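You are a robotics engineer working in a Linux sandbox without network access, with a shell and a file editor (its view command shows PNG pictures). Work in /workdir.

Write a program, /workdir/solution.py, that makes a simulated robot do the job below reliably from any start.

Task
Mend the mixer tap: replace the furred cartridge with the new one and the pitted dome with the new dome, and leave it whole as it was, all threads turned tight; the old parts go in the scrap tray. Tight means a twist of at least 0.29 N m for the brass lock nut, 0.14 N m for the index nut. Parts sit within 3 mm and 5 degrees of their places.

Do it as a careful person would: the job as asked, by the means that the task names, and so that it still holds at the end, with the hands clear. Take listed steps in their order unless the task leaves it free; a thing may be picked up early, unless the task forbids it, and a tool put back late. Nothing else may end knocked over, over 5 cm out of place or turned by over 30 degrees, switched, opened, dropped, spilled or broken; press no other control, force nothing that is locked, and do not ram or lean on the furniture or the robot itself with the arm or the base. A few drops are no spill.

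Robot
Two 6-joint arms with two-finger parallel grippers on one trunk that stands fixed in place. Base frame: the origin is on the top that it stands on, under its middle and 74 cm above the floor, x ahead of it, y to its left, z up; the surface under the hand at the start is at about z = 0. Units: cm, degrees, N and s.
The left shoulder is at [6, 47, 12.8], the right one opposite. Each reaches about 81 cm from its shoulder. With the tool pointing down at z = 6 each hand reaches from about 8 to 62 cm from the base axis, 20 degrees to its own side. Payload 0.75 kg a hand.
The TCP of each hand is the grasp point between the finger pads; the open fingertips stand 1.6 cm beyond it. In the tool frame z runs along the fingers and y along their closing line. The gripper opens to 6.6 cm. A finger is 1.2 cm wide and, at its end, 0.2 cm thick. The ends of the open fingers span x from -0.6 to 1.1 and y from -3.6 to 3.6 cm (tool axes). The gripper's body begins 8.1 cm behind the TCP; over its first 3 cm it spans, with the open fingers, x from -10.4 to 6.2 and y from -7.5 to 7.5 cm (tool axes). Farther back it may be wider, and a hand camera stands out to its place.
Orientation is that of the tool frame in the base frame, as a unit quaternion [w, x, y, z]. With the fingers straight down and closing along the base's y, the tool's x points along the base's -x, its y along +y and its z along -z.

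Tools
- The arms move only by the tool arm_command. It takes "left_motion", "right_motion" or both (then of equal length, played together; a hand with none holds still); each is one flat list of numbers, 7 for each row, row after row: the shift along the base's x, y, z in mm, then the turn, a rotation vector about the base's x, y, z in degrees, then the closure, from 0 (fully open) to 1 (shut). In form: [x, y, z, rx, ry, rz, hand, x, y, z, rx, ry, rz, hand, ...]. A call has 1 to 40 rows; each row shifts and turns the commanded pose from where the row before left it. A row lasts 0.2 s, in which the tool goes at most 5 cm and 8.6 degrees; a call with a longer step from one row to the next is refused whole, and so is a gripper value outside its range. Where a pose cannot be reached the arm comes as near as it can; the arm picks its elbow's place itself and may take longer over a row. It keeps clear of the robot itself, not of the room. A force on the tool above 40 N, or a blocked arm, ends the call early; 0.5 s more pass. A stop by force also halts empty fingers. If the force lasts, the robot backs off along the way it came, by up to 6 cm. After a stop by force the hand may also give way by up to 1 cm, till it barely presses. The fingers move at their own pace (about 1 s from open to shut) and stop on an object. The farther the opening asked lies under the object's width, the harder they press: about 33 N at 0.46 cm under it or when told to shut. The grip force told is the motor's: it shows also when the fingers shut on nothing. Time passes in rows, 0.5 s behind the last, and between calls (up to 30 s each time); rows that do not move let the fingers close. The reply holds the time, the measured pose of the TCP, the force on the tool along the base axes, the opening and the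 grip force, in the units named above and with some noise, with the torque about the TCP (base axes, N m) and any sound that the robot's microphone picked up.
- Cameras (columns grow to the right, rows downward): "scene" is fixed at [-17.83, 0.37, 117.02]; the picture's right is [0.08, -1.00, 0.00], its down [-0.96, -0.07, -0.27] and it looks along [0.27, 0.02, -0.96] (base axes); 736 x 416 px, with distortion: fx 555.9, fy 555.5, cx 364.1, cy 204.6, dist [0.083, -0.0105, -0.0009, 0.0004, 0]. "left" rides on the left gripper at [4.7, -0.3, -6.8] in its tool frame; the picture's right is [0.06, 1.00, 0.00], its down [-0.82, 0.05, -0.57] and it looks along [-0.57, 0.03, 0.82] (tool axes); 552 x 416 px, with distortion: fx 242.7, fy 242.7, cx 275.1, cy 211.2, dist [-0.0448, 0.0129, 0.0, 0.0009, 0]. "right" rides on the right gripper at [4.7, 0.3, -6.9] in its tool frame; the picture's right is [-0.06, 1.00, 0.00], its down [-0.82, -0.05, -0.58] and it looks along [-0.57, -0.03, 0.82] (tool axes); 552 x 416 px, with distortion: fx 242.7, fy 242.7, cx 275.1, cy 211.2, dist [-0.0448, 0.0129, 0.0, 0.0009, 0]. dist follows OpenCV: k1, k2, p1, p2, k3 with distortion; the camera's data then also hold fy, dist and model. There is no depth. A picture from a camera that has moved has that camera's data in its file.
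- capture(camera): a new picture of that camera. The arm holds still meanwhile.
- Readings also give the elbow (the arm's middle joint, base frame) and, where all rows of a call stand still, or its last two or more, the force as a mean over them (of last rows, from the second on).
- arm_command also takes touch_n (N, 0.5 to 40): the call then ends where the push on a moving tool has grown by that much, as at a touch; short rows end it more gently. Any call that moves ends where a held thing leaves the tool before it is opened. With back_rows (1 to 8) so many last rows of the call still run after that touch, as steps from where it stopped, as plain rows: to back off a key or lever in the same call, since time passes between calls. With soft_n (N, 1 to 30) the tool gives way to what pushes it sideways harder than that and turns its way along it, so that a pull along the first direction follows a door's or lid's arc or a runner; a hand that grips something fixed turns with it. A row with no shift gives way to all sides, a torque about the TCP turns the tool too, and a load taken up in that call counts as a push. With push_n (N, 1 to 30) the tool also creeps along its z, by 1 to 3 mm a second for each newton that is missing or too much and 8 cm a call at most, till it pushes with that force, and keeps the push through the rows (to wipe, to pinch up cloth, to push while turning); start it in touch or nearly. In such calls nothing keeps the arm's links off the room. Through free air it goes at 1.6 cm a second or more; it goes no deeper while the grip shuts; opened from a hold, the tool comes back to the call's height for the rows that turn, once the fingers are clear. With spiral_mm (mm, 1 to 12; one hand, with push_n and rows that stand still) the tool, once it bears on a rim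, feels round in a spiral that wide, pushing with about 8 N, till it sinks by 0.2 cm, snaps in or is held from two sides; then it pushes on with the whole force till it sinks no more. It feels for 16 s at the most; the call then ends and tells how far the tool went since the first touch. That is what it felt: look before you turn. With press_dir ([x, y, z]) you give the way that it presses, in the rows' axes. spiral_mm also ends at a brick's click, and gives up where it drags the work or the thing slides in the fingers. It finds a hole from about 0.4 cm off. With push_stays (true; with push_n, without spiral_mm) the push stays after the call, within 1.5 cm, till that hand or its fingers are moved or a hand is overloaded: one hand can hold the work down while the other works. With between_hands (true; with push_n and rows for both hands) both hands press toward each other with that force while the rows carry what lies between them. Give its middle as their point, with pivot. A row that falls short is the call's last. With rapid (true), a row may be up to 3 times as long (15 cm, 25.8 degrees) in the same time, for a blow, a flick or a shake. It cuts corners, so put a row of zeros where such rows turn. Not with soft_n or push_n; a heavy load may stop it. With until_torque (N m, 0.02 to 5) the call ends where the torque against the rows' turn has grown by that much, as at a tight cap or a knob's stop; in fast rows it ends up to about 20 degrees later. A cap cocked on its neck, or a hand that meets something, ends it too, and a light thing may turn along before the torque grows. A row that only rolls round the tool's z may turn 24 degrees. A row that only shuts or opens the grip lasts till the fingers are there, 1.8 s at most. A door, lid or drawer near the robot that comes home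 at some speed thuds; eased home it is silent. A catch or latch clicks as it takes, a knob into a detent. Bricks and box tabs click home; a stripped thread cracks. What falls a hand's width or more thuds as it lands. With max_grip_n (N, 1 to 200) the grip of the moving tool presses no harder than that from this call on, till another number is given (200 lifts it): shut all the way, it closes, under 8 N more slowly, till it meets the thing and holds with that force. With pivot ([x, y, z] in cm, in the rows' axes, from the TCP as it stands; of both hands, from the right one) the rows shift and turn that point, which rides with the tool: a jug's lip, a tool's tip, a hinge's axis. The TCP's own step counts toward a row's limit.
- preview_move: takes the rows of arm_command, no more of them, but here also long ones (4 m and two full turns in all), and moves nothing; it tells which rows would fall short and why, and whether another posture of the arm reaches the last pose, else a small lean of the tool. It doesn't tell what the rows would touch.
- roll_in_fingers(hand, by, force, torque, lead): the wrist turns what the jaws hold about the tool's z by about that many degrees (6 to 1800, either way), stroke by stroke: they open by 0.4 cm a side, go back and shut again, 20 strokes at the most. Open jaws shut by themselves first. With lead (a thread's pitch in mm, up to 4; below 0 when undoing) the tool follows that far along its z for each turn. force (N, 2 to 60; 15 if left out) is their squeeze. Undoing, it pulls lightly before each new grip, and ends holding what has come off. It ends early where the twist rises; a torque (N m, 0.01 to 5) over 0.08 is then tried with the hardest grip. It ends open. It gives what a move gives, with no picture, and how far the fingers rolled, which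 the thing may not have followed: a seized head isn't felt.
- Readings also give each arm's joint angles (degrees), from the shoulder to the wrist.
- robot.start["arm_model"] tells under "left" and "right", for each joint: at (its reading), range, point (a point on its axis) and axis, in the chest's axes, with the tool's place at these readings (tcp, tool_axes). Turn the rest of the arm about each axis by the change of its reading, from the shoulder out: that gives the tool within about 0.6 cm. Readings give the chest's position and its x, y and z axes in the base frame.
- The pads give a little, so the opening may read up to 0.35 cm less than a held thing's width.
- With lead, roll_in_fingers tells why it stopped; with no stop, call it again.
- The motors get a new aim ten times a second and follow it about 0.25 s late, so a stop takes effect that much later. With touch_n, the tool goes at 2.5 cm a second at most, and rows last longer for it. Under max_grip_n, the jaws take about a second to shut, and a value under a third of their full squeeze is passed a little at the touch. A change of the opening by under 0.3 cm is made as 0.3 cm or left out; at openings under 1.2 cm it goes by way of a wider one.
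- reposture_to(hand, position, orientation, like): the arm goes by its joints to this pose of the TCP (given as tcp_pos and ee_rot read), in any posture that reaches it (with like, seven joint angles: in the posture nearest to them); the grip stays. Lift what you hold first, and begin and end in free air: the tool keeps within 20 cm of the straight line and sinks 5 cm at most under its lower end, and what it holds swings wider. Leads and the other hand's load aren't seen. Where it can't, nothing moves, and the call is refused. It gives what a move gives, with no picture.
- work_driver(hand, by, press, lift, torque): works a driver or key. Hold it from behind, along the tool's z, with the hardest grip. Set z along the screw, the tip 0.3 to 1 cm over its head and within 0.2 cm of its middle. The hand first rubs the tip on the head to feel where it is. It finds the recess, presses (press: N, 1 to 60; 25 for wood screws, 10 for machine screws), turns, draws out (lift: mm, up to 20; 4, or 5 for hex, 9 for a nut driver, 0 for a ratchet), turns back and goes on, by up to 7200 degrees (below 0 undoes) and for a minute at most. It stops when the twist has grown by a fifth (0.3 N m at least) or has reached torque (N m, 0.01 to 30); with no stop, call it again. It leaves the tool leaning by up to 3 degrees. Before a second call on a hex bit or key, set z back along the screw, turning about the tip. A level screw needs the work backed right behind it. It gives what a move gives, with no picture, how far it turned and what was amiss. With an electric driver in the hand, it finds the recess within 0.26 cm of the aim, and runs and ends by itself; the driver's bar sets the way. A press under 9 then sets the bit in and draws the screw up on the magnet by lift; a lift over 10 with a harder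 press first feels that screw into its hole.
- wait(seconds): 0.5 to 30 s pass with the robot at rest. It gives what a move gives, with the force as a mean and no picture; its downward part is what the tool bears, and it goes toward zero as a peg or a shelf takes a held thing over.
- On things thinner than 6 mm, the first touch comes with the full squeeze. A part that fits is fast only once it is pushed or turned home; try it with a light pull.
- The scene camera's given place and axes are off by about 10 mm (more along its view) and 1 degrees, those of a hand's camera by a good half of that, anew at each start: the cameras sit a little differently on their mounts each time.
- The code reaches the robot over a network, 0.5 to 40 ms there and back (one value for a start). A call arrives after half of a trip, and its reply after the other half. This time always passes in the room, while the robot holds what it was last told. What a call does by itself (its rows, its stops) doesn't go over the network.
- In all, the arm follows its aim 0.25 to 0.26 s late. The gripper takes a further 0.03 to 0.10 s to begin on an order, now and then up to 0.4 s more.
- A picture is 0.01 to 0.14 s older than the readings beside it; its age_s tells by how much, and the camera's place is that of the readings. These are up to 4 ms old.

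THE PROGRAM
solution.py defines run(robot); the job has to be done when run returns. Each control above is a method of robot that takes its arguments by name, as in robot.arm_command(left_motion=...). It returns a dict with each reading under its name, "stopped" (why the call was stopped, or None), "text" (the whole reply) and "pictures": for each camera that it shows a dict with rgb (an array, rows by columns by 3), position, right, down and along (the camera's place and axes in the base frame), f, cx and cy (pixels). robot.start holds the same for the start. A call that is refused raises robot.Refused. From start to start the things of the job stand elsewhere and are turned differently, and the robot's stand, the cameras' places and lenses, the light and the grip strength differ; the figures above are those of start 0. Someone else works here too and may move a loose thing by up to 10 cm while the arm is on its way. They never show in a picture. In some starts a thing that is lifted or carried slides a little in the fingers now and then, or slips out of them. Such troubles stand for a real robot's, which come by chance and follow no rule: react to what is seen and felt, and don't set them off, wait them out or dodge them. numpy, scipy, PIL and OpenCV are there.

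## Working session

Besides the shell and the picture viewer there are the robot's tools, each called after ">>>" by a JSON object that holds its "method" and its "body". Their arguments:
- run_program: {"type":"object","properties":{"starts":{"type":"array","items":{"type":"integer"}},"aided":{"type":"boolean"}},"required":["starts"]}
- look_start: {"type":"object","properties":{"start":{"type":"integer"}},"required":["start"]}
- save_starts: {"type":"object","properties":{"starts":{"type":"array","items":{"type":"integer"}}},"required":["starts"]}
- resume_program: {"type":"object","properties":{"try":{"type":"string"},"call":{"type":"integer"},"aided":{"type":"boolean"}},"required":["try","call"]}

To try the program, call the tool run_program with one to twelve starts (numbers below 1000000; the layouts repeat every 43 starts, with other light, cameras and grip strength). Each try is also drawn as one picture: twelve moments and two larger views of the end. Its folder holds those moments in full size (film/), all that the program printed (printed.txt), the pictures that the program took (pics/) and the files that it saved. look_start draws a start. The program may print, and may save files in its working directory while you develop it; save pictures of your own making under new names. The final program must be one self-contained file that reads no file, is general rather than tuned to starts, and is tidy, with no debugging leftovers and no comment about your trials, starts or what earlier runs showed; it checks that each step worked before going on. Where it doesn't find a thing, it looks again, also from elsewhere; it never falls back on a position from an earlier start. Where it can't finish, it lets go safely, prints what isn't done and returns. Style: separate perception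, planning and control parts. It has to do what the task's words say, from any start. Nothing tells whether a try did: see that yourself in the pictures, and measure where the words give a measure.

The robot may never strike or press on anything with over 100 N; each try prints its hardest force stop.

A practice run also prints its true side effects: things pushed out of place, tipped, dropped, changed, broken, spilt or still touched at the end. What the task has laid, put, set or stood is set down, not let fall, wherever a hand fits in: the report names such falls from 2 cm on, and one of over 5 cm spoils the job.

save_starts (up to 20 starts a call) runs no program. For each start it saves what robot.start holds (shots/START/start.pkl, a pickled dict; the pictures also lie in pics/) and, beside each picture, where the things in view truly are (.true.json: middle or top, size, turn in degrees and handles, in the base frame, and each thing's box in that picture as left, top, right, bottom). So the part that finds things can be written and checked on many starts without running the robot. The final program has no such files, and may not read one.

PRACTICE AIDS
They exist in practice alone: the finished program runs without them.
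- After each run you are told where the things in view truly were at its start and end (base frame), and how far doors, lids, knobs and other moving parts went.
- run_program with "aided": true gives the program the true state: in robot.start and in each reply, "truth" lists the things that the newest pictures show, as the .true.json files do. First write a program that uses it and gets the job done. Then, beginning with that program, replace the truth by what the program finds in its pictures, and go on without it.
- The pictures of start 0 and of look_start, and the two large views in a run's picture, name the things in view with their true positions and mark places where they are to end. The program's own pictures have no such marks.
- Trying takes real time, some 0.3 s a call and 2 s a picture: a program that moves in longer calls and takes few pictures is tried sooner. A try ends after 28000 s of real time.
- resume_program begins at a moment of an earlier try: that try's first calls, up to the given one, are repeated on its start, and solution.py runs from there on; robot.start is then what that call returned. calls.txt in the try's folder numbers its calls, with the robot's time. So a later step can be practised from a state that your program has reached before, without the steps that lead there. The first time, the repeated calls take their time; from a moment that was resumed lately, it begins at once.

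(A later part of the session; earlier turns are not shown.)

```bash
cd /workdir/dev && cat p5_job.py
```

```text
# ======================================================================================
# The job
# ======================================================================================


class Job:
    TRIES = 5

    def __init__(self, robot):
        self.robot, self.bench = robot, Bench()
        self.right, self.left = Hand(robot, "right", self.bench), Hand(robot, "left", self.bench)
        self.hand = self.right

    @property
    def other_hand(self):
        return self.left if self.hand is self.right else self.right

    def steps(self):
        return [("finding the tap", self.survey),
                ("taking off the index nut", lambda: self.remove(INDEX_NUT)),
                ("taking off the lever", lambda: self.remove(LEVER)),
                ("scrapping the pitted dome", lambda: self.discard(OLD_DOME)),
                ("taking off the lock nut", lambda: self.remove(LOCK_NUT)),
                ("scrapping the furred cartridge", lambda: self.discard(OLD_CARTRIDGE)),
                ("fitting the new cartridge", lambda: self.install(NEW_CARTRIDGE)),
                ("tightening the lock nut", lambda: self.install(LOCK_NUT)),
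                ("fitting the new dome", lambda: self.install(NEW_DOME)),
                ("fitting the lever", lambda: self.install(LEVER)),
                ("tightening the index nut", lambda: self.install(INDEX_NUT)),
                ("checking the scrap tray", self.check_scrap)]

    # --- finding things ---

    def survey(self):
        bench, hand = self.bench, self.right
        if abs(self.left.pose.p[1]) < 38:
            self.left.retreat()
        hand.wake()
        views = []
        for pose in survey_poses(hand.model):
            hand.glide(pose)
            views.append(hand.look())
        middle = standing((28, 0, OLD_DOME.seat))
        domes = [seen for view in views for seen in find(view, OLD_DOME.shape, middle, 24.0, 3.0, count=3)]
        for dome in sorted(domes, key=lambda seen: -seen.score)[:4]:
            close_views = hand.calibrate(standing(at_height(dome.pose.p, 0)), 20.0, INDEX_NUT.shape, INDEX_NUT.seat)
            if close_views:
                break
        else:
            raise Trouble("the tap is not to be seen")
        views += close_views
        self.square_up(views)
        bench.tap = hand.calibration.tap_pose()
        lever = spin(close_views, LEVER.shape, standing(at_height(hand.tap, LEVER.seat)))
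        lever = refine(close_views, LEVER.shape, lever, lever, [0.05, 0.05, 0.1, 0, 0, 5])
        bench.lever_heading = heading(lever.R[:, 0])
        for view in views:
            bench.note(view)
        bench.tray = find_tray(views, hand.chain.shoulder + [20, 17, 0], 32.0)
        for part in (NEW_CARTRIDGE, NEW_DOME):
            bench.loose[part] = most_seen([self.candidates(view, part) for view in views]) or self.locate(part)

    def square_up(self, views):
        """Turn the calibrated frame so that the foot of the robot's mast lies where it belongs."""
        hand = self.right
        for view in views:
            view.camera = hand.model.camera(view.joints)
        feet = [seen.pose.p for view in views for seen in find(view, MAST_FOOT, standing(MAST_PLACE), 4.0, 0.2, count=1)
                if seen.score > 0.2]
        if feet:
            foot = np.median(feet, 0)
            hand.calibration.swing(heading(MAST_PLACE - hand.chain.shoulder) - heading(foot - hand.chain.shoulder))
        for view in views:
            view.camera = hand.model.camera(view.joints)

    def candidates(self, view, part, near=None, reach=45.0):
        """Sightings of a loose part that don't coincide with anything else that is known."""
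        others = cKDTree(self.bench.things(without=part)[:, :2])
        near = standing(self.bench.ground(self.bench.tap.p + [0, -15, 0] if near is None else near))
        return [seen for seen in find(view, part.shape, near, reach, 0.2)
                if seen.score > Hand.SURE and others.query(seen.pose.p[:2])[0] > 0.5 * part.shape.radius]

    def wider_views(self):
        hand = self.hand
        for pose in survey_poses(hand.model):
            hand.go(pose)
            yield hand.look()
        for turned, side in itertools.product((0, 70, -70), range(0, 360, 90)):
            yield hand.look_at(self.bench.tap.p + level(side + 45) * 13, turned)
        picture = self.robot.capture(camera="scene")["pictures"]["scene"]
        yield View(picture["rgb"], Lens(picture), given_pose(picture))

    def confirm(self, part, near, reach):
        for turned in (0, 70, -70):
            view = self.hand.look_at(near, turned)
            for seen in self.candidates(view, part, near, reach) if view else ():
                return seen.pose
        return None

    def seek_standing(self, part, last):
        """The pose of a part that stands near `last` or anywhere else; or None."""
        place = self.confirm(part, last.p, 14.0) if last else None
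        for view in filter(None, self.wider_views()) if place is None else ():
            for seen in self.candidates(view, part)[:2]:
                place = self.confirm(part, seen.pose.p, 4.0)
                if place:
                    return place
        return place

    def covered_spots(self, part, last):
        """Spots that used to be vacant and are not now: first those around `last`, then farther out."""
        bench, tried = self.bench, []
        near = bench.ground(middle_of(part, last) if last else bench.tap.p)
        for middle in [near] + [near + level(side) * 18 for side in range(0, 360, 90)]:
            views, vacant = self.hand.look_round(middle, (0, 70, -70)), bench.vacant(part, middle)
            spots = find_covered(views, vacant, part.shape.radius) if views and len(vacant) else []
            for spot in sorted(map(bench.ground, spots), key=lambda spot: np.linalg.norm(spot - near))[:4]:
                if all(np.linalg.norm(spot - other) > 1.5 for other in tried):
                    tried.append(spot)
                    yield spot
        place = self.seek_standing(part, last)
        if place:
            yield bench.ground(place.p)

    def seek_fallen(self, part, last):
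        """The pose of a part that may have come to rest any way up, from close views; or None."""
        for spot in self.covered_spots(part, last):
            views = self.hand.look_round(spot, (-100, 0, 100), part.shape.height + 6.0)
            place = find_fallen(views, part.shape, spot) if len(views) > 1 else None
            if place and self.bench.room_for(part, middle_of(part, place)) > 0.9:
                return place
        return None

    def locate(self, part):
        """Where the loose part is now; what one hand doesn't see, the other one looks for."""
        last = self.bench.loose.get(part)
        for hand in (self.hand, self.other_hand):
            self.use(hand)
            place = None if part in self.bench.fallen else self.seek_standing(part, last)
            place = place or self.seek_fallen(part, last)
            if place:
                self.bench.loose[part] = place
                return place
        raise Trouble(f"the {part.name} is not to be seen")

    def locate_tray(self):
        """Find the tray anew; what stands in it has moved with it."""
        bench, last = self.bench, self.bench.tray
        inside = [part for part, pose in bench.loose.items() if bench.in_tray(pose.p)]
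        views = self.hand.look_round(last.p, (30, -30)) if last else []
        tray = find_tray(views, last.p, 20.0) if views else None
        wider = filter(None, self.wider_views())
        while tray is None:
            views.append(next(wider, None))
            if views[-1] is None:
                raise Trouble("the scrap tray is not to be seen")
            tray = find_tray(views, self.right.chain.shoulder + [20, 17, 0], 36.0)
        bench.tray = tray
        for part in inside:
            bench.loose[part] = bench.loose[part].shifted(tray.p - last.p)

    # --- moving parts ---

    def use(self, hand):
        """Work with this hand from now on, the other one out of its way."""
        if hand is not self.hand:
            self.hand.retreat()
            self.hand = hand
        if not hand.calibrated:
            hand.wake()
            top = self.bench.mounted[-1] if self.bench.mounted else None
            if not hand.calibrate(self.bench.tap, 0.3, top.shape if top else TAP_BODY, top.seat if top else 0.0):
                raise Trouble(f"the {hand.side} hand doesn't find the tap")

    def plan_pick(self, hand, part, place):
        """The best grasp of a loose part with which this hand can also bring it to the tap."""
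        outward = heading(self.bench.tap.p - hand.chain.shoulder)
        at_tap = at_height(self.bench.tap.p + level(outward) * (2.5 if hand is self.left else 0.0), self.bench.top + part.grip)
        pitches = [pitch for pitch in (0, 10, -10, 20, -20, 30, -30, 40)
                   if hand.model.joints_for(hand_pose(at_tap, outward + (150 if pitch < 0 else 0), pitch)) is not None]
        yaws = np.arange(0, 360, 15)
        if part is LEVER:
            yaws = heading(place.R[:, 0]) + np.array([0, 25, -25, 155, -155])
        poses = [hand_pose(place.p + UP * part.grip, yaw, pitch) for yaw in yaws for pitch in pitches]
        return choose_grasp(hand.model, self.bench.obstacles(part), poses, part.opening, self.bench.top + 1.0)

    def tip_up(self, part, place):
        """Give the fallen part a quarter turn, or move it to where that can be done; returns False if it can't."""
        hand, obstacles = self.hand, self.bench.obstacles(part)
        grasps = tipping_grasps(hand.model, obstacles, part, place)
        if grasps and part is LEVER:
            hand.turn_over(place, *grasps)
            return True
        grasp = (grasps[0] if grasps else fallen_grasp(hand.model, obstacles, part, place, MOVING)
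                 or end_grasp(hand.model, obstacles, part, place))
        if grasp:
            hand.grip(part, place, grasp)
            hand.carry(part)
            self.park()
        return grasp is not None

    def stand_up(self, part):
        """Find the loose part and, if it has fallen over, stand it up; returns its pose."""
        for _ in range(self.TRIES):
            place = self.locate(part)
            if not leans(place):
                return place
            if not self.tip_up(part, place):
                if self.hand is self.left or np.linalg.norm(place.p - self.left.chain.shoulder) > 58:
                    break
                self.use(self.left)
        raise Trouble(f"the {part.name} has fallen over and can't be stood up")

    def pick(self, part):
        """Find the loose part and take it, with the right hand unless the left has much more room."""
        self.use(self.right)
        place = self.stand_up(part)
        hand, grasp = self.right, self.plan_pick(self.right, part, place)
        if grasp is None or grasp.room < 1.0:
            other = self.plan_pick(self.left, part, place)
            if other and (grasp is None or other.room > grasp.room + 0.7):
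                hand, grasp = self.left, other
        if hand is not self.hand:
            self.use(hand)
            place = self.stand_up(part)
            grasp = self.plan_pick(self.hand, part, place)
        if grasp is None or grasp.room < 0:
            raise Trouble(f"the fingers can't get at the {part.name}")
        self.hand.grip(part, place, grasp.pose)
        self.hand.carry(part)

    def detach(self, part):
        """Take the topmost part off the tap; returns False if it isn't there."""
        self.use(self.right)
        hand = self.hand
        yaw = hand.outward
        if part in THREADS:
            yaw = hand.stroke_yaw(-1)
        elif part is LEVER:
            yaw = self.bench.lever_heading + (180 if abs(wrap(self.bench.lever_heading - yaw)) > 150 else 0)
        place = hand.grip_on_tap(part, yaw)
        if place is None:
            self.bench.take_off(part)
            self.bench.lose(part, hand.tap)
            return False
        if part in THREADS and not leans(place):
            hand.unscrew(part)
        elif not hand.rises(max(1.5, TAP_BODY.height + 0.3 - hand.foot[2]), 30.0):
            raise Trouble(f"the {part.name} doesn't come off")
        hand.carry(part)
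        return True

    def fetch(self, part):
        if not (part in self.bench.mounted and self.detach(part)):
            self.pick(part)

    def plan_put(self, spot, turned=None, least_room=-np.inf):
        """The roomiest pose of the held part on `spot`, with this heading if one is given; or None.

        A part that can't be brought upright yet is laid so that it can be tipped up next."""
        hand, part, obstacles = self.hand, self.hand.part, self.bench.obstacles()
        places = resting_poses(part, hand.hold, spot, range(0, 360, 15) if turned is None else [turned])
        poses = [hand.placing(place) for place in places
                 if place.R[2, 2] > 0.5 or tipping_grasps(hand.model, obstacles, part, place)]
        grasp = choose_grasp(hand.model, obstacles, poses, min(MAX_OPENING, part.width + 1.2), 3.5)
        return grasp.pose @ hand.hold if grasp and grasp.room > least_room else None

    def park(self):
        """Set the held part down on a bare spot."""
        hand, part, unfit = self.hand, self.hand.part, []
        for _ in range(2 * self.TRIES):
            for spot in self.bench.parking_spots(part, hand.chain.shoulder, unfit):
                place = self.plan_put(spot.p, heading(spot.R[:, 0]) if part is LEVER else None, least_room=0.3)
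                view = hand.look_at(spot.p) if place else None
                if view and spot_is_bare(view, part.shape, spot):
                    hand.set_down(place)
                    return
                unfit.append(spot.p)
        raise Trouble(f"there is no room to put the {part.name} down")

    def scrap(self):
        """Set the held part down in the scrap tray."""
        bench, part = self.bench, self.hand.part
        self.locate_tray()
        place = self.plan_put(bench.tray_spot(part))
        if place is None:
            raise Trouble(f"the hand can't bring the {part.name} into the tray")
        self.hand.set_down(place)
        if not bench.in_tray(bench.loose[part].p, 0.7 * part.shape.radius):
            raise Trouble(f"the {part.name} is not in the tray")

    def scrapped(self, part):
        """Whether the part is seen in the scrap tray."""
        if part in self.bench.mounted:
            return False
        self.use(self.right)
        self.locate_tray()
        return self.bench.in_tray(middle_of(part, self.locate(part)))

    def mount(self, part):
        """Bring the held part onto the tap and make it fast."""
        hand, bench = self.hand, self.bench
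        self.right.heard, self.left.heard = [], []
        place = self.plan_put(at_height(hand.tap, part.seat), bench.lever_heading if part is LEVER else None)
        if place is None or leans(place):
            raise Trouble(f"the hand can't bring the {part.name} onto the tap")
        hand.lower_onto_tap(place.R)
        bench.put_on(part, hand.foot[2])
        hand.release(part.opening)
        if part in THREADS:
            self.tighten(part)
        seated = self.sits(part)
        if part in PUSHES and not seated:
            self.use(self.right)
            self.hand.push_home(part)
            seated = self.sits(part)
        if not seated:
            raise Trouble(f"the {part.name} doesn't sit in its place")

    def tighten(self, part):
        """Grip the nut that rests on its thread squarely, and screw it on."""
        self.hand.rise_from(part)
        self.use(self.right)
        place = self.hand.grip_on_tap(part, self.hand.stroke_yaw(1))
        if place is None or leans(place) or place.p[2] > FITTINGS[part].deep + 0.3:
            raise Trouble(f"the {part.name} doesn't rest on its thread")
        twist = self.hand.screw_on(part)
        self.bench.proud = 0.0
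        print(f"The {part.name} is tightened to about {twist:.2f} N m.")

    def sits(self, part):
        """Whether the part that has just been fitted is seen in its place; the lever must have snapped in, too."""
        hand, bench = self.hand, self.bench
        hand.rise_from(part)
        seen = hand.see_on_tap(part)
        if seen is None or leans(seen):
            raise Trouble(f"the {part.name} doesn't stand upright on the tap")
        rise = seen.p[2] - part.seat
        bench.proud = rise if rise > 0.28 else 0.0
        if part is LEVER and abs(wrap(heading(seen.R[:, 0]) - bench.lever_heading)) > 3.0:
            raise Trouble("the lever doesn't point the way it did")
        return not bench.proud and (part is not LEVER or "snap" in hand.heard)

    # --- steps, each tried again after a mishap ---

    def remove(self, part):
        self.persist(part, self.park)

    def discard(self, part):
        self.persist(part, self.scrap, done=self.scrapped)

    def install(self, part):
        self.persist(part, lambda: self.mount(part))

    def check_scrap(self):
        for part in (OLD_DOME, OLD_CARTRIDGE):
            self.discard(part)

    def persist(self, part, finish, done=None):
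        """Unless it is `done` with, take the part from wherever it is and `finish` with it."""
        for attempt in range(1, self.TRIES + 1):
            try:
                if attempt > 1:
                    self.free_hand()
                if attempt > 2 and part in self.bench.loose:
                    self.bench.fallen.add(part)
                if not (done and done(part)):
                    self.fetch(part)
                    finish()
                return
            except Trouble as trouble:
                self.note_loss(part)
                if attempt == self.TRIES:
                    raise
                print(f"{str(trouble).capitalize()}; trying again.")

    def note_loss(self, part):
        """A part that has left the fingers is sought below them: on the tap, if that is there."""
        hand, bench = self.hand, self.bench
        if hand.part and not hand.held:
            if np.linalg.norm((hand.foot - hand.tap)[:2]) < 3:
                bench.put_on(hand.part, hand.foot[2])
            else:
                bench.lose(hand.part, hand.foot)
            hand.part = None
        if part in bench.mounted:
            bench.proud = Bench.MOST_PROUD

    def free_hand(self):
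        """Put down what the hand holds, or let go of what it grips, and rise."""
        hand = self.hand
        if hand.part:
            self.park()
        else:
            hand.let_go()
        above = Pose(at_height(hand.pose.p, max(hand.pose.p[2], hand.carry_height)), hand.pose.R)
        hand.go(hand.model.reaching(above) or above)

    def stand_clear(self):
        for move in (self.free_hand, self.hand.let_go, self.hand.retreat):
            try:
                move()
            except Trouble as trouble:
                print(f"In bringing the hand clear: {trouble}.")


def run(robot):
    job = Job(robot)
    steps = job.steps()
    try:
        while steps:
            steps[0][1]()
            steps.pop(0)
    except (Trouble, robot.Refused) as trouble:
        print(f"Stopped: {trouble}. Not done: {', '.join(name for name, _ in steps)}.")
    job.stand_clear()
    if not steps:
        print("The tap is mended.")
```

```bash
cd /workdir/dev && cat p0_geometry.py
```

```text
"""Mend the mixer tap: new cartridge, new dome, threads tight, old parts in the scrap tray.

Lengths are in cm and angles in degrees. The file has four parts: geometry, perception,
planning and control; the job itself is at the end.
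"""
import itertools
from collections import namedtuple

import cv2
import numpy as np
from scipy.optimize import least_squares
from scipy.spatial import cKDTree
from scipy.spatial.transform import Rotation


class Trouble(Exception):
    """A step did not work."""


# ======================================================================================
# Geometry
# ======================================================================================

UP = np.array([0.0, 0.0, 1.0])
FINGERS_DOWN = np.diag([-1.0, 1.0, -1.0])
MAX_OPENING = 6.6


def turn(rotvec):
    """Rotation matrix of a rotation vector in degrees."""
    return cv2.Rodrigues(np.radians(np.asarray(rotvec, float)))[0]


def rotvec_of(matrix):
    return Rotation.from_matrix(matrix).as_rotvec(degrees=True)


def unit(vector):
    return vector / np.linalg.norm(vector, axis=-1, keepdims=True)


def wrap(angle):
    return (angle + 180.0) % 360.0 - 180.0


def heading(vector):
    return float(np.degrees(np.arctan2(vector[1], vector[0])))


def level(angle):
    """Level unit vector with this heading."""
    return np.array([np.cos(np.radians(angle)), np.sin(np.radians(angle)), 0.0])


def at_height(point, z):
    return np.array([point[0], point[1], z], float)


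def nearest_rotation(matrix):
    u, _, vt = np.linalg.svd(matrix)
    return u @ vt


class Pose(namedtuple("Pose", "p R")):
    """A frame: its origin and its axes (columns)."""

    def __matmul__(self, other):
        return Pose(self.p + self.R @ other.p, self.R @ other.R)

    def inverse(self):
        return Pose(-self.R.T @ self.p, self.R.T)

    def to_world(self, points):
        return np.asarray(points, float) @ self.R.T + self.p

    def to_local(self, points):
        return (np.asarray(points, float) - self.p) @ self.R

    def shifted(self, shift):
        return Pose(self.p + shift, self.R)


def hand_pose(point, yaw, pitch=0.0):
    """Fingers down, the camera looking toward `yaw`; `pitch` swings the fingers that way."""
    return Pose(np.array(point, float), turn(UP * yaw) @ turn([0, -pitch, 0]) @ FINGERS_DOWN)


def leans(pose):
    """Whether a part at this pose is clearly off the upright."""
    return pose.R[2, 2] < np.cos(np.radians(5.0))


def on_side(pose):
    return abs(pose.R[2, 2]) < 0.5


def by_ends(hold):
    """Whether the fingers close along the axis of a part that has this pose in the hand."""
    return abs(hold.R[1, 2]) > 0.7


def yaw_of(pose):
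    return heading(pose.R[:, 1]) - 90.0


class Chain:
    """Kinematics of one arm, from the robot's own description; both arms count their angles alike."""

    JOINTS = [0, 1, 3, 4, 5, 6]
    STRAIGHT_ELBOW, BENT_ELBOW, STRAIGHT_WRIST = 14.0, 26.0, 12.0

    def __init__(self, start, side):
        self.side = side
        model = start["arm_model"][side]
        chest = np.array(start["chest position"], float)
        mirror = np.sign(model["axis"][0][2])
        self.signs = np.array([mirror, 1, 1, mirror, 1, mirror])
        self.zero = np.array(model["at"])[self.JOINTS] * self.signs
        self.limits = np.sort(np.array(model["range"])[self.JOINTS] * self.signs[:, None])
        self.points = np.array(model["point"])[self.JOINTS] + chest
        self.axes = unit(np.array(model["axis"])[self.JOINTS]) * self.signs[:, None]
        across = unit(np.cross(self.axes[5], model["tool_axes"][0]))
        tcp = self.points[5] + self.axes[5] * (self.axes[5] @ (model["tcp"] + chest - self.points[5]))
        self.tool = Pose(tcp, np.c_[np.cross(across, self.axes[5]), across, self.axes[5]])
        self.shoulder = self.points[1]

    def links(self, q):
        """The tool's pose, and a point on and the direction of each joint's axis."""
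        frame, points, axes = Pose(np.zeros(3), np.eye(3)), [], []
        for point, axis, angle in zip(self.points, self.axes, q - self.zero):
            points.append(frame.to_world(point))
            axes.append(frame.R @ axis)
            rotation = turn(axis * angle)
            frame = frame @ Pose(point - rotation @ point, rotation)
        return frame @ self.tool, np.array(points), np.array(axes)

    def forward(self, q):
        return self.links(q)[0]

    def inverse(self, goal, seed):
        """Joint angles near `seed` that put the tool at `goal`, or None."""
        q, lever = np.array(seed, float), 20.0
        for _ in range(40):
            pose, points, axes = self.links(q)
            error = np.r_[goal.p - pose.p, np.radians(rotvec_of(goal.R @ pose.R.T)) * lever]
            if np.linalg.norm(error) < 1e-3:
                return q
            jacobian = np.r_[np.cross(axes, pose.p - points).T, axes.T * lever]
            step = np.degrees(np.linalg.solve(jacobian.T @ jacobian + 0.05 * np.eye(6), jacobian.T @ error))
            q += step * min(1.0, 20.0 / np.abs(step).max())
        return None

    def joints_in(self, reply):
        """The joint readings of a reply, refined by its finer reading of the tool's place."""
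        q = np.array(reply[self.side + "_joint angles"])[self.JOINTS] * self.signs
        pose, points, axes = self.links(q)
        jacobian = np.radians(np.cross(axes, pose.p - points).T)
        gap = np.array(reply[self.side + "_tcp_pos"]) - pose.p
        return q + jacobian.T @ np.linalg.solve(jacobian @ jacobian.T + 0.02 * np.eye(3), gap)


class Lens:
    def __init__(self, picture):
        self.matrix = np.array([[picture["f"], 0, picture["cx"]],
                                [0, picture.get("fy", picture["f"]), picture["cy"]], [0, 0, 1.0]])
        self.dist = np.array(picture.get("dist", np.zeros(5)), float)
        self.f = float(picture["f"])

    def project(self, points):
        """Pixels of points given in the camera's frame."""
        depth = np.maximum(points[..., 2], 0.3)
        x, y = points[..., 0] / depth, points[..., 1] / depth
        k1, k2, p1, p2, k3 = self.dist
        r2 = np.minimum(x * x + y * y, 3.0)
        gain = 1 + r2 * (k1 + r2 * (k2 + r2 * k3))
        u = x * gain + 2 * p1 * x * y + p2 * (r2 + 2 * x * x)
        v = y * gain + p1 * (r2 + 2 * y * y) + 2 * p2 * x * y
        return np.stack([u * self.matrix[0, 0] + self.matrix[0, 2], v * self.matrix[1, 1] + self.matrix[1, 2]], -1)

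    def rays(self, pixels):
        flat = cv2.undistortPoints(np.array(pixels, float).reshape(-1, 1, 2), self.matrix, self.dist).reshape(-1, 2)
        return np.c_[flat, np.ones(len(flat))]


def given_pose(picture):
    axes = np.array([picture["right"], picture["down"], picture["along"]], float).T
    return Pose(np.array(picture["position"], float), nearest_rotation(axes))


class ArmModel:
    """An arm with the errors of its joint readings and of its camera's mount put right."""

    def __init__(self, start, side):
        self.chain = Chain(start, side)
        picture = start["pictures"][side]
        self.lens = Lens(picture)
        self.given_mount = self.chain.forward(self.chain.joints_in(start)).inverse() @ given_pose(picture)
        self.errors = np.zeros(12)

    @property
    def offsets(self):
        return self.errors[:6]

    def mount(self, errors=None):
        errors = self.errors if errors is None else errors
        return Pose(self.given_mount.p + errors[6:9], self.given_mount.R @ turn(errors[9:12]))

    def tool(self, q, errors=None):
        return self.chain.forward(q + (self.errors if errors is None else errors)[:6])

    def camera(self, q, errors=None):
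        return self.tool(q, errors) @ self.mount(errors)

    def allows(self, q):
        low, high = self.chain.limits.T
        bent = q[2] >= Chain.STRAIGHT_ELBOW and q[4] >= Chain.STRAIGHT_WRIST
        return bent and bool(np.all((q > low + 2) & (q < high - 1.5)))

    def joints_for(self, goal):
        """The joint readings at which the tool is at `goal`, or None."""
        swing = heading(goal.p - self.chain.shoulder)
        q = self.chain.inverse(goal, [swing, 15, 75, 0, 85, wrap(swing - yaw_of(goal))])
        if q is None:
            return None
        q = wrap(q - self.offsets)
        return q if self.allows(q) else None

    def reaching(self, pose, bend=0.0):
        """`pose` with the fingers swung outward as far as it takes to reach it, or None.

        If that can be done, the elbow is to be bent by at least `bend` there."""
        axis = level(heading(pose.p - self.chain.shoulder) - 90)
        reached = None
        for lean in range(0, 51, 5):
            option = Pose(pose.p, turn(axis * lean) @ pose.R)
            q = self.joints_for(option)
            if q is not None and q[2] >= bend:
                return option
            if q is not None:
                reached = reached or option
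        return reached

    def line(self, q, goal, step):
        """Joint readings along the straight way from `q` to `goal`, or None."""
        end = self.joints_for(goal)
        if end is None:
            return None
        first, last = (self.tool(np.r_[joints[:5], 0.0]) for joints in (q, end))
        swing = rotvec_of(last.R @ first.R.T)
        count = int(max(np.linalg.norm(last.p - first.p) / step, (np.linalg.norm(swing) + abs(end[5] - q[5])) / 7.5)) + 1
        path, seed = [], np.r_[q[:5], 0.0] + self.offsets
        for share in np.arange(1, count + 1) / count:
            seed = self.chain.inverse(Pose(first.p + (last.p - first.p) * share, turn(swing * share) @ first.R), seed)
            if seed is None:
                return None
            path.append(np.r_[(seed - self.offsets)[:5], q[5] + (end[5] - q[5]) * share])
        low, high = self.chain.limits.T
        smooth = np.abs(np.diff([q, *path, end], axis=0)).max() < 30
        return path if smooth and np.all((low < path) & (path < high)) else None
```

```bash
cd /workdir/dev && sed -n 1,330p p1_see.py
```

```text
# ======================================================================================
# Perception
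# ======================================================================================


def ramp(values, low, high):
    return np.clip((values - low) / (high - low), 0.0, 1.0)


def sample(image, pixels):
    """The image at these pixels, interpolated; 0 outside it. An image of bytes reads from 0 to 1."""
    flat = np.asarray(pixels, np.float32).reshape(-1, 2)
    width = 1024
    padded = np.resize(flat, (-(-max(len(flat), 1) // width) * width, 2)).reshape(-1, width, 2)
    values = cv2.remap(image, padded, None, cv2.INTER_LINEAR, borderMode=cv2.BORDER_CONSTANT, borderValue=0)
    values = values.reshape(-1, *image.shape[2:])[:len(flat)].reshape(*np.shape(pixels)[:-1], *image.shape[2:])
    return values / np.float32(255) if image.dtype == np.uint8 else values


def square_grid(reach, step):
    side = np.arange(-int(reach / step), int(reach / step) + 1) * step
    return np.stack(np.meshgrid(side, side), -1)


def level_grid(reach, step):
    return np.pad(square_grid(reach, step), ((0, 0), (0, 0), (0, 1)))


class View:
    """A picture with its camera: colours relative to the wooden top, and the run of its edges."""

    def __init__(self, rgb, lens, camera, covered=(), joints=None):
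        self.lens, self.camera, self.joints = lens, camera, joints
        self.rgb = cv2.GaussianBlur(np.ascontiguousarray(rgb, np.uint8), (0, 0), 0.7)
        mask = np.full(rgb.shape[:2], 255, np.uint8)
        for polygon in covered:
            cv2.fillPoly(mask, [np.round(polygon).astype(np.int32)], 0)
        self.open = cv2.erode(mask, np.ones((7, 7), np.uint8), borderValue=0)
        tone = np.log(self.rgb + np.float32(8))
        self.paints = self._paints(tone)
        dx, dy = (cv2.Sobel(tone, cv2.CV_32F, *order, scale=1 / 8) for order in ((1, 0), (0, 1)))
        run = np.stack([(dx * dx - dy * dy).mean(2), (2 * dx * dy).mean(2), (dx * dx + dy * dy).mean(2)], -1)
        run = cv2.GaussianBlur(run, (0, 0), 0.7)
        self.grain = run[..., :2] / (run[..., 2:] + 0.05 ** 2) * (self.open[..., None] > 0)

    def _paints(self, tone):
        blue, green = tone[..., 2] - tone[..., 0], tone[..., 1] - tone[..., 0]
        wood = (blue > -1.1) & (blue < -0.45) & (np.abs(green - 0.38 * blue) < 0.1) & (self.open > 0)
        wood_blue, wood_green = (np.median(blue[wood]), np.median(green[wood])) if wood.sum() > 500 else (-0.73, -0.28)
        self.blueness = cool = blue - wood_blue
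        tint = green - wood_green - 0.42 * cool
        paints = {
            "wood": ramp(np.abs(cool), 0.33, 0.23) * ramp(np.abs(tint), 0.10, 0.05),
            "grey": ramp(cool, 0.18, 0.33) * ramp(cool, 1.05, 0.85) * ramp(np.abs(tint), 0.16, 0.10),
            "blue": ramp(cool, 0.8, 1.05) * ramp(tint, -0.25, -0.12),
            "red": ramp(tint, -0.12, -0.25),
            "green": ramp(tint, 0.04, 0.11) * ramp(cool, 0.12, 0.3) * ramp(cool, 1.1, 0.9),
            "brass": ramp(tint, 0.05, 0.12) * ramp(cool, 0.2, 0.0),
        }
        light = tone.mean(2)
        light -= np.median(light[wood] if wood.any() else light)
        paints["white"] = paints["grey"] * ramp(light, -0.2, 0.0)
        paints["mirror"] = np.maximum(paints["grey"], ramp(light, -0.9, -1.2))  # of the ceiling or of the hand
        return {name: (paint * self.open).astype(np.uint8) for name, paint in paints.items()}

    def pixels(self, points):
        local = self.camera.to_local(points)
        return np.where(local[..., 2:] > 1.0, self.lens.project(local), -1e4)

    def on_level(self, pixels, z):
        """Where the rays through these pixels meet the level z."""
        rays = self.lens.rays(pixels) @ self.camera.R.T
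        return self.camera.p + rays * ((z - self.camera.p[2]) / np.minimum(rays[:, 2], -1e-3))[:, None]

    def shows(self, paint, points):
        return sample(self.paints[paint], self.pixels(points))

    def sees(self, points):
        return sample(self.open, self.pixels(points))

    def edges_near(self, pixels, normals, reach):
        """The strongest edge across each normal: its place, and whether there is one."""
        steps = np.arange(-reach - 0.75, reach + 0.76, 0.25)
        colours = sample(self.rgb, pixels[:, None] + normals[:, None] * steps[:, None])
        contrast = np.linalg.norm(colours[:, 6:] - colours[:, :-6], axis=2)
        contrast = cv2.GaussianBlur(contrast, (5, 1), 0)
        best = contrast.argmax(1)
        found = (best > 0) & (best < contrast.shape[1] - 1) & (contrast.max(1) > 0.035) & (sample(self.open, pixels) > 0.9)
        return pixels + normals * steps[3:-3][best][:, None], found


class Shape:
    """A turned part standing on z = 0. A row of its profile, from the foot to the top's middle,
    is (radius, height, whether a rim shows there, the paint up to the next row). `bars` are
    further straight edges; `bore` is the radius of a hole that tells it from things of like outline."""

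    SPACING = 0.2

    def __init__(self, profile, bars=(), bore=0.0):
        corners = np.array([row[:2] for row in profile], float)
        self.radii, self.heights = corners.T
        self.radius, self.height = self.radii.max(), self.heights.max()
        self.face = self.heights[self.radii > 0.5 * self.radius].max()
        self.bars, self.bore = np.array(bars, float), bore
        self.size = max(self.height, 2 * self.radius)
        self.angle_step = min(45.0 / self.size, 10.0)  # fine enough for a search
        steps = np.diff(corners, axis=0)
        normals = np.vstack([[0, -1], unit(steps[:, ::-1] * [1, -1]), [0, 1]])
        self.rings = [(self._ring(r, z, self.SPACING), rim, normals[k:k + 2]) for k, (r, z, rim, _) in enumerate(profile) if r > 0]
        self.walls = np.array([(*point, -step[0] / step[1]) for corner, step in zip(corners, steps) if step[1] > 0.3
                               for point in self._along(corner, step, self.SPACING)])
        patches = {}
        for corner, step, normal, (_, _, _, paint) in zip(corners, steps, normals[1:], profile):
            for r, z in self._along(corner, step, 0.3 * self.radius) if paint else ():
                ring = self._ring(r, z, 0.3 * self.radius)
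                patches.setdefault(paint, []).append(np.c_[ring, unit(ring * [1, 1, 0]) * normal[0] + UP * normal[1]])
        self.patches = {paint: np.hsplit(np.vstack(rings), 2) for paint, rings in patches.items()}

    @staticmethod
    def _along(first, step, spacing):
        count = int(np.linalg.norm(step) / spacing) + 1
        return first + step * (np.arange(count)[:, None] + 0.5) / count

    @staticmethod
    def _ring(radius, z, spacing):
        count = max(8, int(2 * np.pi * radius / spacing))
        angles = 2 * np.pi * (np.arange(count) + 0.5) / count
        return np.c_[radius * np.cos(angles), radius * np.sin(angles), np.full(count, z)]

    def in_sight(self, points, eye):
        """Which of these points of the part it doesn't hide itself."""
        way = points[:, None] + unit(eye - points)[:, None] * np.geomspace(0.1, 8, 14)[:, None]
        outer = np.interp(way[..., 2], self.heights + np.arange(len(self.heights)) * 1e-6, self.radii, 0, 0)
        return ~(np.linalg.norm(way[..., :2], axis=2) < outer - 0.03).any(1)

    def painted(self, eye):
        """For each paint that faces `eye`, the points that show it."""
        painted = {}
        for paint, (points, normals) in self.patches.items():
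            shown = self.in_sight(points, eye) & ((unit(eye - points) * normals).sum(1) > 0.4)
            if shown.mean() > 0.2:
                painted[paint] = points[shown]
        return painted

    def outline(self, eye):
        """Points of the edges that show from `eye`, and the edges' directions there."""
        points, runs = [], []
        for ring, rim, normals in self.rings:
            sight = eye - ring
            facing = np.c_[(sight[:, :2] * unit(ring[:, :2])).sum(1), sight[:, 2]] @ normals.T > 0
            points.append(ring[rim | (facing[:, 0] != facing[:, 1])])
            runs.append(np.cross(UP, points[-1]))
        r, z, slope = self.walls.T
        cosine = (r + slope * (z - eye[2])) / max(np.linalg.norm(eye[:2]), 1e-3)
        grazed = np.abs(cosine) < 1
        for side in (1, -1):
            angle = np.arctan2(eye[1], eye[0]) + side * np.arccos(cosine[grazed])
            outward = np.c_[np.cos(angle), np.sin(angle)]
            points.append(np.c_[outward * r[grazed, None], z[grazed]])
            runs.append(np.cross(np.c_[outward, slope[grazed]], points[-1] - eye))
        for first, last in self.bars:
            points.append(self._along(first, last - first, self.SPACING))
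            runs.append(np.tile(last - first, (len(points[-1]), 1)))
        points, runs = np.vstack(points), unit(np.vstack(runs))
        shown = self.in_sight(points, eye)
        return points[shown], runs[shown]


def shoulder(radius, height, rounding, paint, steps=3):
    """Profile rows of a rounded edge, from the wall to just short of the top face."""
    return [(radius - rounding * (1 - np.cos(a)), height - rounding * (1 - np.sin(a)), False, paint)
            for a in np.arange(steps) * np.pi / 2 / steps]


def dome_shape(wall, top, bore=0.0):
    return Shape([(2.55, 0, True, None), (2.78, 0, True, wall), *shoulder(2.78, 4.4, 1.2, top, 5),
                  (1.58, 4.4, False, top), (1.3, 4.4, True, None)], bore=bore)


def cartridge_shape(head, stem):
    return Shape([(1.75, 0, True, None), (1.75, 2.85, bool(head), head), (1.75, 5.05, False, head), (1.6, 5.2, False, head),
                  (1.2, 5.2, False, head), (1.2, 6.3, False, head), (1.1, 6.4, False, head), (0.46, 6.4, True, stem),
                  (0.46, 8.3, False, stem), (0.22, 8.45, False, stem), (0.22, 10.0, False, None)])


class Part:
    """A part of the tap: how high its foot sits on the tap, and where and how wide it is gripped."""

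    def __init__(self, name, shape, seat, grip, width):
        self.name, self.shape, self.seat, self.grip, self.width = name, shape, seat, grip, width
        self.opening = min(MAX_OPENING, width + 1.7)


INDEX_NUT = Part("index nut", Shape([
    (0.3, 0, True, None), (1.2, 0, True, None), *shoulder(1.2, 1.6, 0.3, None, 2), (0.9, 1.6, True, "red"),
    (0.65, 1.6, True, None), (0.48, 1.6, True, "blue"), (0, 1.6, False, None)]), seat=19.7, grip=2.0, width=2.3)
LEVER = Part("lever", Shape([
    (0.5, 0, True, None), (2.18, 0, True, None), *shoulder(2.18, 2.4, 0.4, None, 2), (1.85, 2.4, True, "mirror"),
    (0.3, 2.4, True, None)], bars=[[(2.5, y, 2.1), (9, y, 3.3)] for y in (1, -1)]), seat=17.3, grip=2.0, width=4.34)
LOCK_NUT = Part("lock nut", Shape([
    (2.0, 0, True, None), (2.36, 0, True, None), (2.36, 3.3, True, "brass"), (1.35, 3.3, True, None)]),
    seat=13.0, grip=2.7, width=4.7)
OLD_DOME = Part("pitted dome", dome_shape("green", "green"), seat=12.9, grip=3.0, width=5.35)
NEW_DOME = Part("new dome", dome_shape(None, "grey", bore=1.3), seat=12.9, grip=3.0, width=5.35)
OLD_CARTRIDGE = Part("furred cartridge", cartridge_shape(None, "brass"), seat=10.6, grip=5.5, width=3.37)
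NEW_CARTRIDGE = Part("new cartridge", cartridge_shape("blue", None), seat=10.6, grip=5.5, width=3.37)
TAP_BODY = Shape([(2.7, 0, False, None), (2.7, 12.9, True, None), (2.0, 12.9, False, "brass"), (2.0, 13.9, True, "brass"),
                  (1.8, 13.9, True, None)])
MAST_FOOT = Shape([(5.1, 0, True, "grey"), (5.1, 4.2, True, "grey"), (4.5, 4.2, False, None), (3.6, 4.2, False, None),
                   (3.6, 7.0, False, None)])
MAST_PLACE = np.array([-0.2, 0.0, 0.0])
BOARD_HEIGHT, BOARD_HALF, SPOUT_HEADING = 4.3, np.array([4.5, 7.8]), 120.0
TRAY_FLOOR, TRAY_RIM, TRAY_HALF = 0.4, 2.5, 6.2

Sighting = namedtuple("Sighting", "pose score")


def standing(point, yaw=0.0):
    return Pose(np.array(point, float), turn(UP * yaw))


def resting(shape, spot, attitude):
    """The pose of a part that rests on an end or on its side, with its middle over `spot`."""
    axis = attitude[:, 2]
    height = shape.radius if abs(axis[2]) < 0.5 else shape.height / 2
    return Pose(spot + UP * height - axis * shape.height / 2, attitude)


def drawn(view, shape, pose):
    """The part's outline at `pose`: points in its own frame, their pixels and the normals there."""
    points, runs = shape.outline(pose.to_local(view.camera.p))
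    pixels = view.pixels(pose.to_world(points))
    along = view.pixels(pose.to_world(points + 0.01 * runs)) - pixels
    along /= np.linalg.norm(along, axis=1, keepdims=True) + 1e-9
    return points, pixels, np.c_[along[:, 1], -along[:, 0]]


def edge_match(view, pixels, normals):
    """How well the picture's edges run along an outline; leading axes of `pixels` are hypotheses."""
    doubled = np.c_[normals[:, 0] ** 2 - normals[:, 1] ** 2, 2 * normals[:, 0] * normals[:, 1]]
    seen = np.maximum(sample(view.open, pixels).sum(-1), 0.6 * len(normals) + 1)
    return (sample(view.grain, pixels) * doubled).sum((-1, -2)) / seen


def paint_share(view, paint, points):
    """How much of these points shows the paint; leading axes of `points` are hypotheses."""
    pixels = view.pixels(points)
    seen = np.maximum(sample(view.open, pixels).sum(-1), 0.6 * points.shape[-2] + 1e-3)
    return sample(view.paints[paint], pixels).sum(-1) / seen


def judge(view, shape, pose):
    """From 0 to 1: how well both the outline and the colours of the part show at `pose`."""
    painted = shape.painted(pose.to_local(view.camera.p))
    for chrome in ("grey", "mirror") if on_side(pose) else ():
        painted.pop(chrome, None)  # it mirrors the wood then
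    colour = min((paint_share(view, paint, pose.to_world(points)) for paint, points in painted.items()), default=1.0)
    points, pixels, normals = drawn(view, shape, pose)
    score = max(edge_match(view, pixels, normals), 0.0) * ramp(colour, 0.1, 0.55)
    if shape.bore and not leans(pose):
        hole = np.linalg.norm(points[:, :2], axis=1) < shape.bore + 0.05
        score *= ramp(edge_match(view, pixels[hole], normals[hole]), 0.1, 0.5)
    return float(score)


def align(view, shape, pose, reach, depth):
    """Shift the part across the line of sight, and by up to `depth` along it, to the best match."""
    _, pixels, normals = drawn(view, shape, pose)
    middle = view.camera.to_local(pose.to_world(UP * shape.face))
    centre, distance = view.lens.project(middle), np.linalg.norm(middle)
    reach *= view.lens.f / max(middle[2], 3.0)
    shifts = square_grid(reach + 1.5, max(1.2, reach / 12)).reshape(-1, 2)
    steps = min(int(depth / distance / 0.035), 10)
    best = (-1.0, 1.0, np.zeros(2))
    for scale in 1 + 0.035 * np.arange(-steps, steps + 1):
        scores = edge_match(view, centre + (pixels - centre) / scale + shifts[:, None], normals)
        if scores.max() > best[0]:
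            best = (scores.max(), scale, shifts[scores.argmax()])
    moved = unit(view.lens.rays(centre + best[2])[0]) * distance * best[1]
    return pose.shifted(view.camera.R @ (moved - middle))


def spin(views, shape, pose, reach=180.0):
    """Turn the part about its own axis to where its bars match best."""
    poses = [Pose(pose.p, pose.R @ turn(UP * angle)) for angle in np.arange(-reach, reach, 1.5)]
    points = np.vstack([np.linspace(first, last, 20) for first, last in shape.bars])
    runs = np.repeat(shape.bars[:, 1] - shape.bars[:, 0], 20, axis=0)
    inside = np.linspace(*shape.bars.mean(0), 20)

    def match(view, turned):
        pixels = view.pixels(turned.to_world(points))
        along = view.pixels(turned.to_world(points + 1e-3 * runs)) - pixels
        normals = along[:, ::-1] * [1, -1] / (np.linalg.norm(along, axis=1, keepdims=True) + 1e-9)
        return edge_match(view, pixels, normals) + paint_share(view, "grey", turned.to_world(inside))

    return max(poses, key=lambda turned: sum(match(view, turned) for view in views))


def refine(views, shape, pose, prior, spread):
    """Fit the outline to the edges. `spread`: how far the place and the turn may lie from `prior`."""
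    spread = np.maximum(np.asarray(spread, float), 1e-3)
    middle = UP * shape.face

    def moved(x):
        rotation = turn(x[3:]) @ pose.R
        return Pose(pose.to_world(middle) + x[:3] - rotation @ middle, rotation)

    def misfit(x):
        now = moved(x)
        gaps = np.concatenate([((view.pixels(now.to_world(points)) - edges) * normals).sum(1)
                               for view, points, edges, normals in pairs])
        stray = np.r_[now.to_world(middle) - prior.to_world(middle), rotvec_of(now.R @ prior.R.T)] / spread
        return np.r_[np.sign(gaps) * np.sqrt(np.log1p((gaps / 0.7) ** 2)) * 0.7, stray]

    x = np.zeros(6)
    for reach in (3.0, 2.0, 1.5):
        pairs = []
        for view in views:
            points, pixels, normals = drawn(view, shape, moved(x))
            edges, found = view.edges_near(pixels, normals, reach)
            pairs.append((view, points[found], edges[found], normals[found]))
        x = least_squares(misfit, x, x_scale=np.minimum(spread, [0.3, 0.3, 0.3, 3, 3, 3]), max_nfev=12).x
    return moved(x)


def colour_seeds(view, shape, near, reach, count):
    """Places around `near`, on its level, where the part's colours stand out from their surroundings."""
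    places = level_grid(reach, 0.25 * shape.radius) + near.p
```

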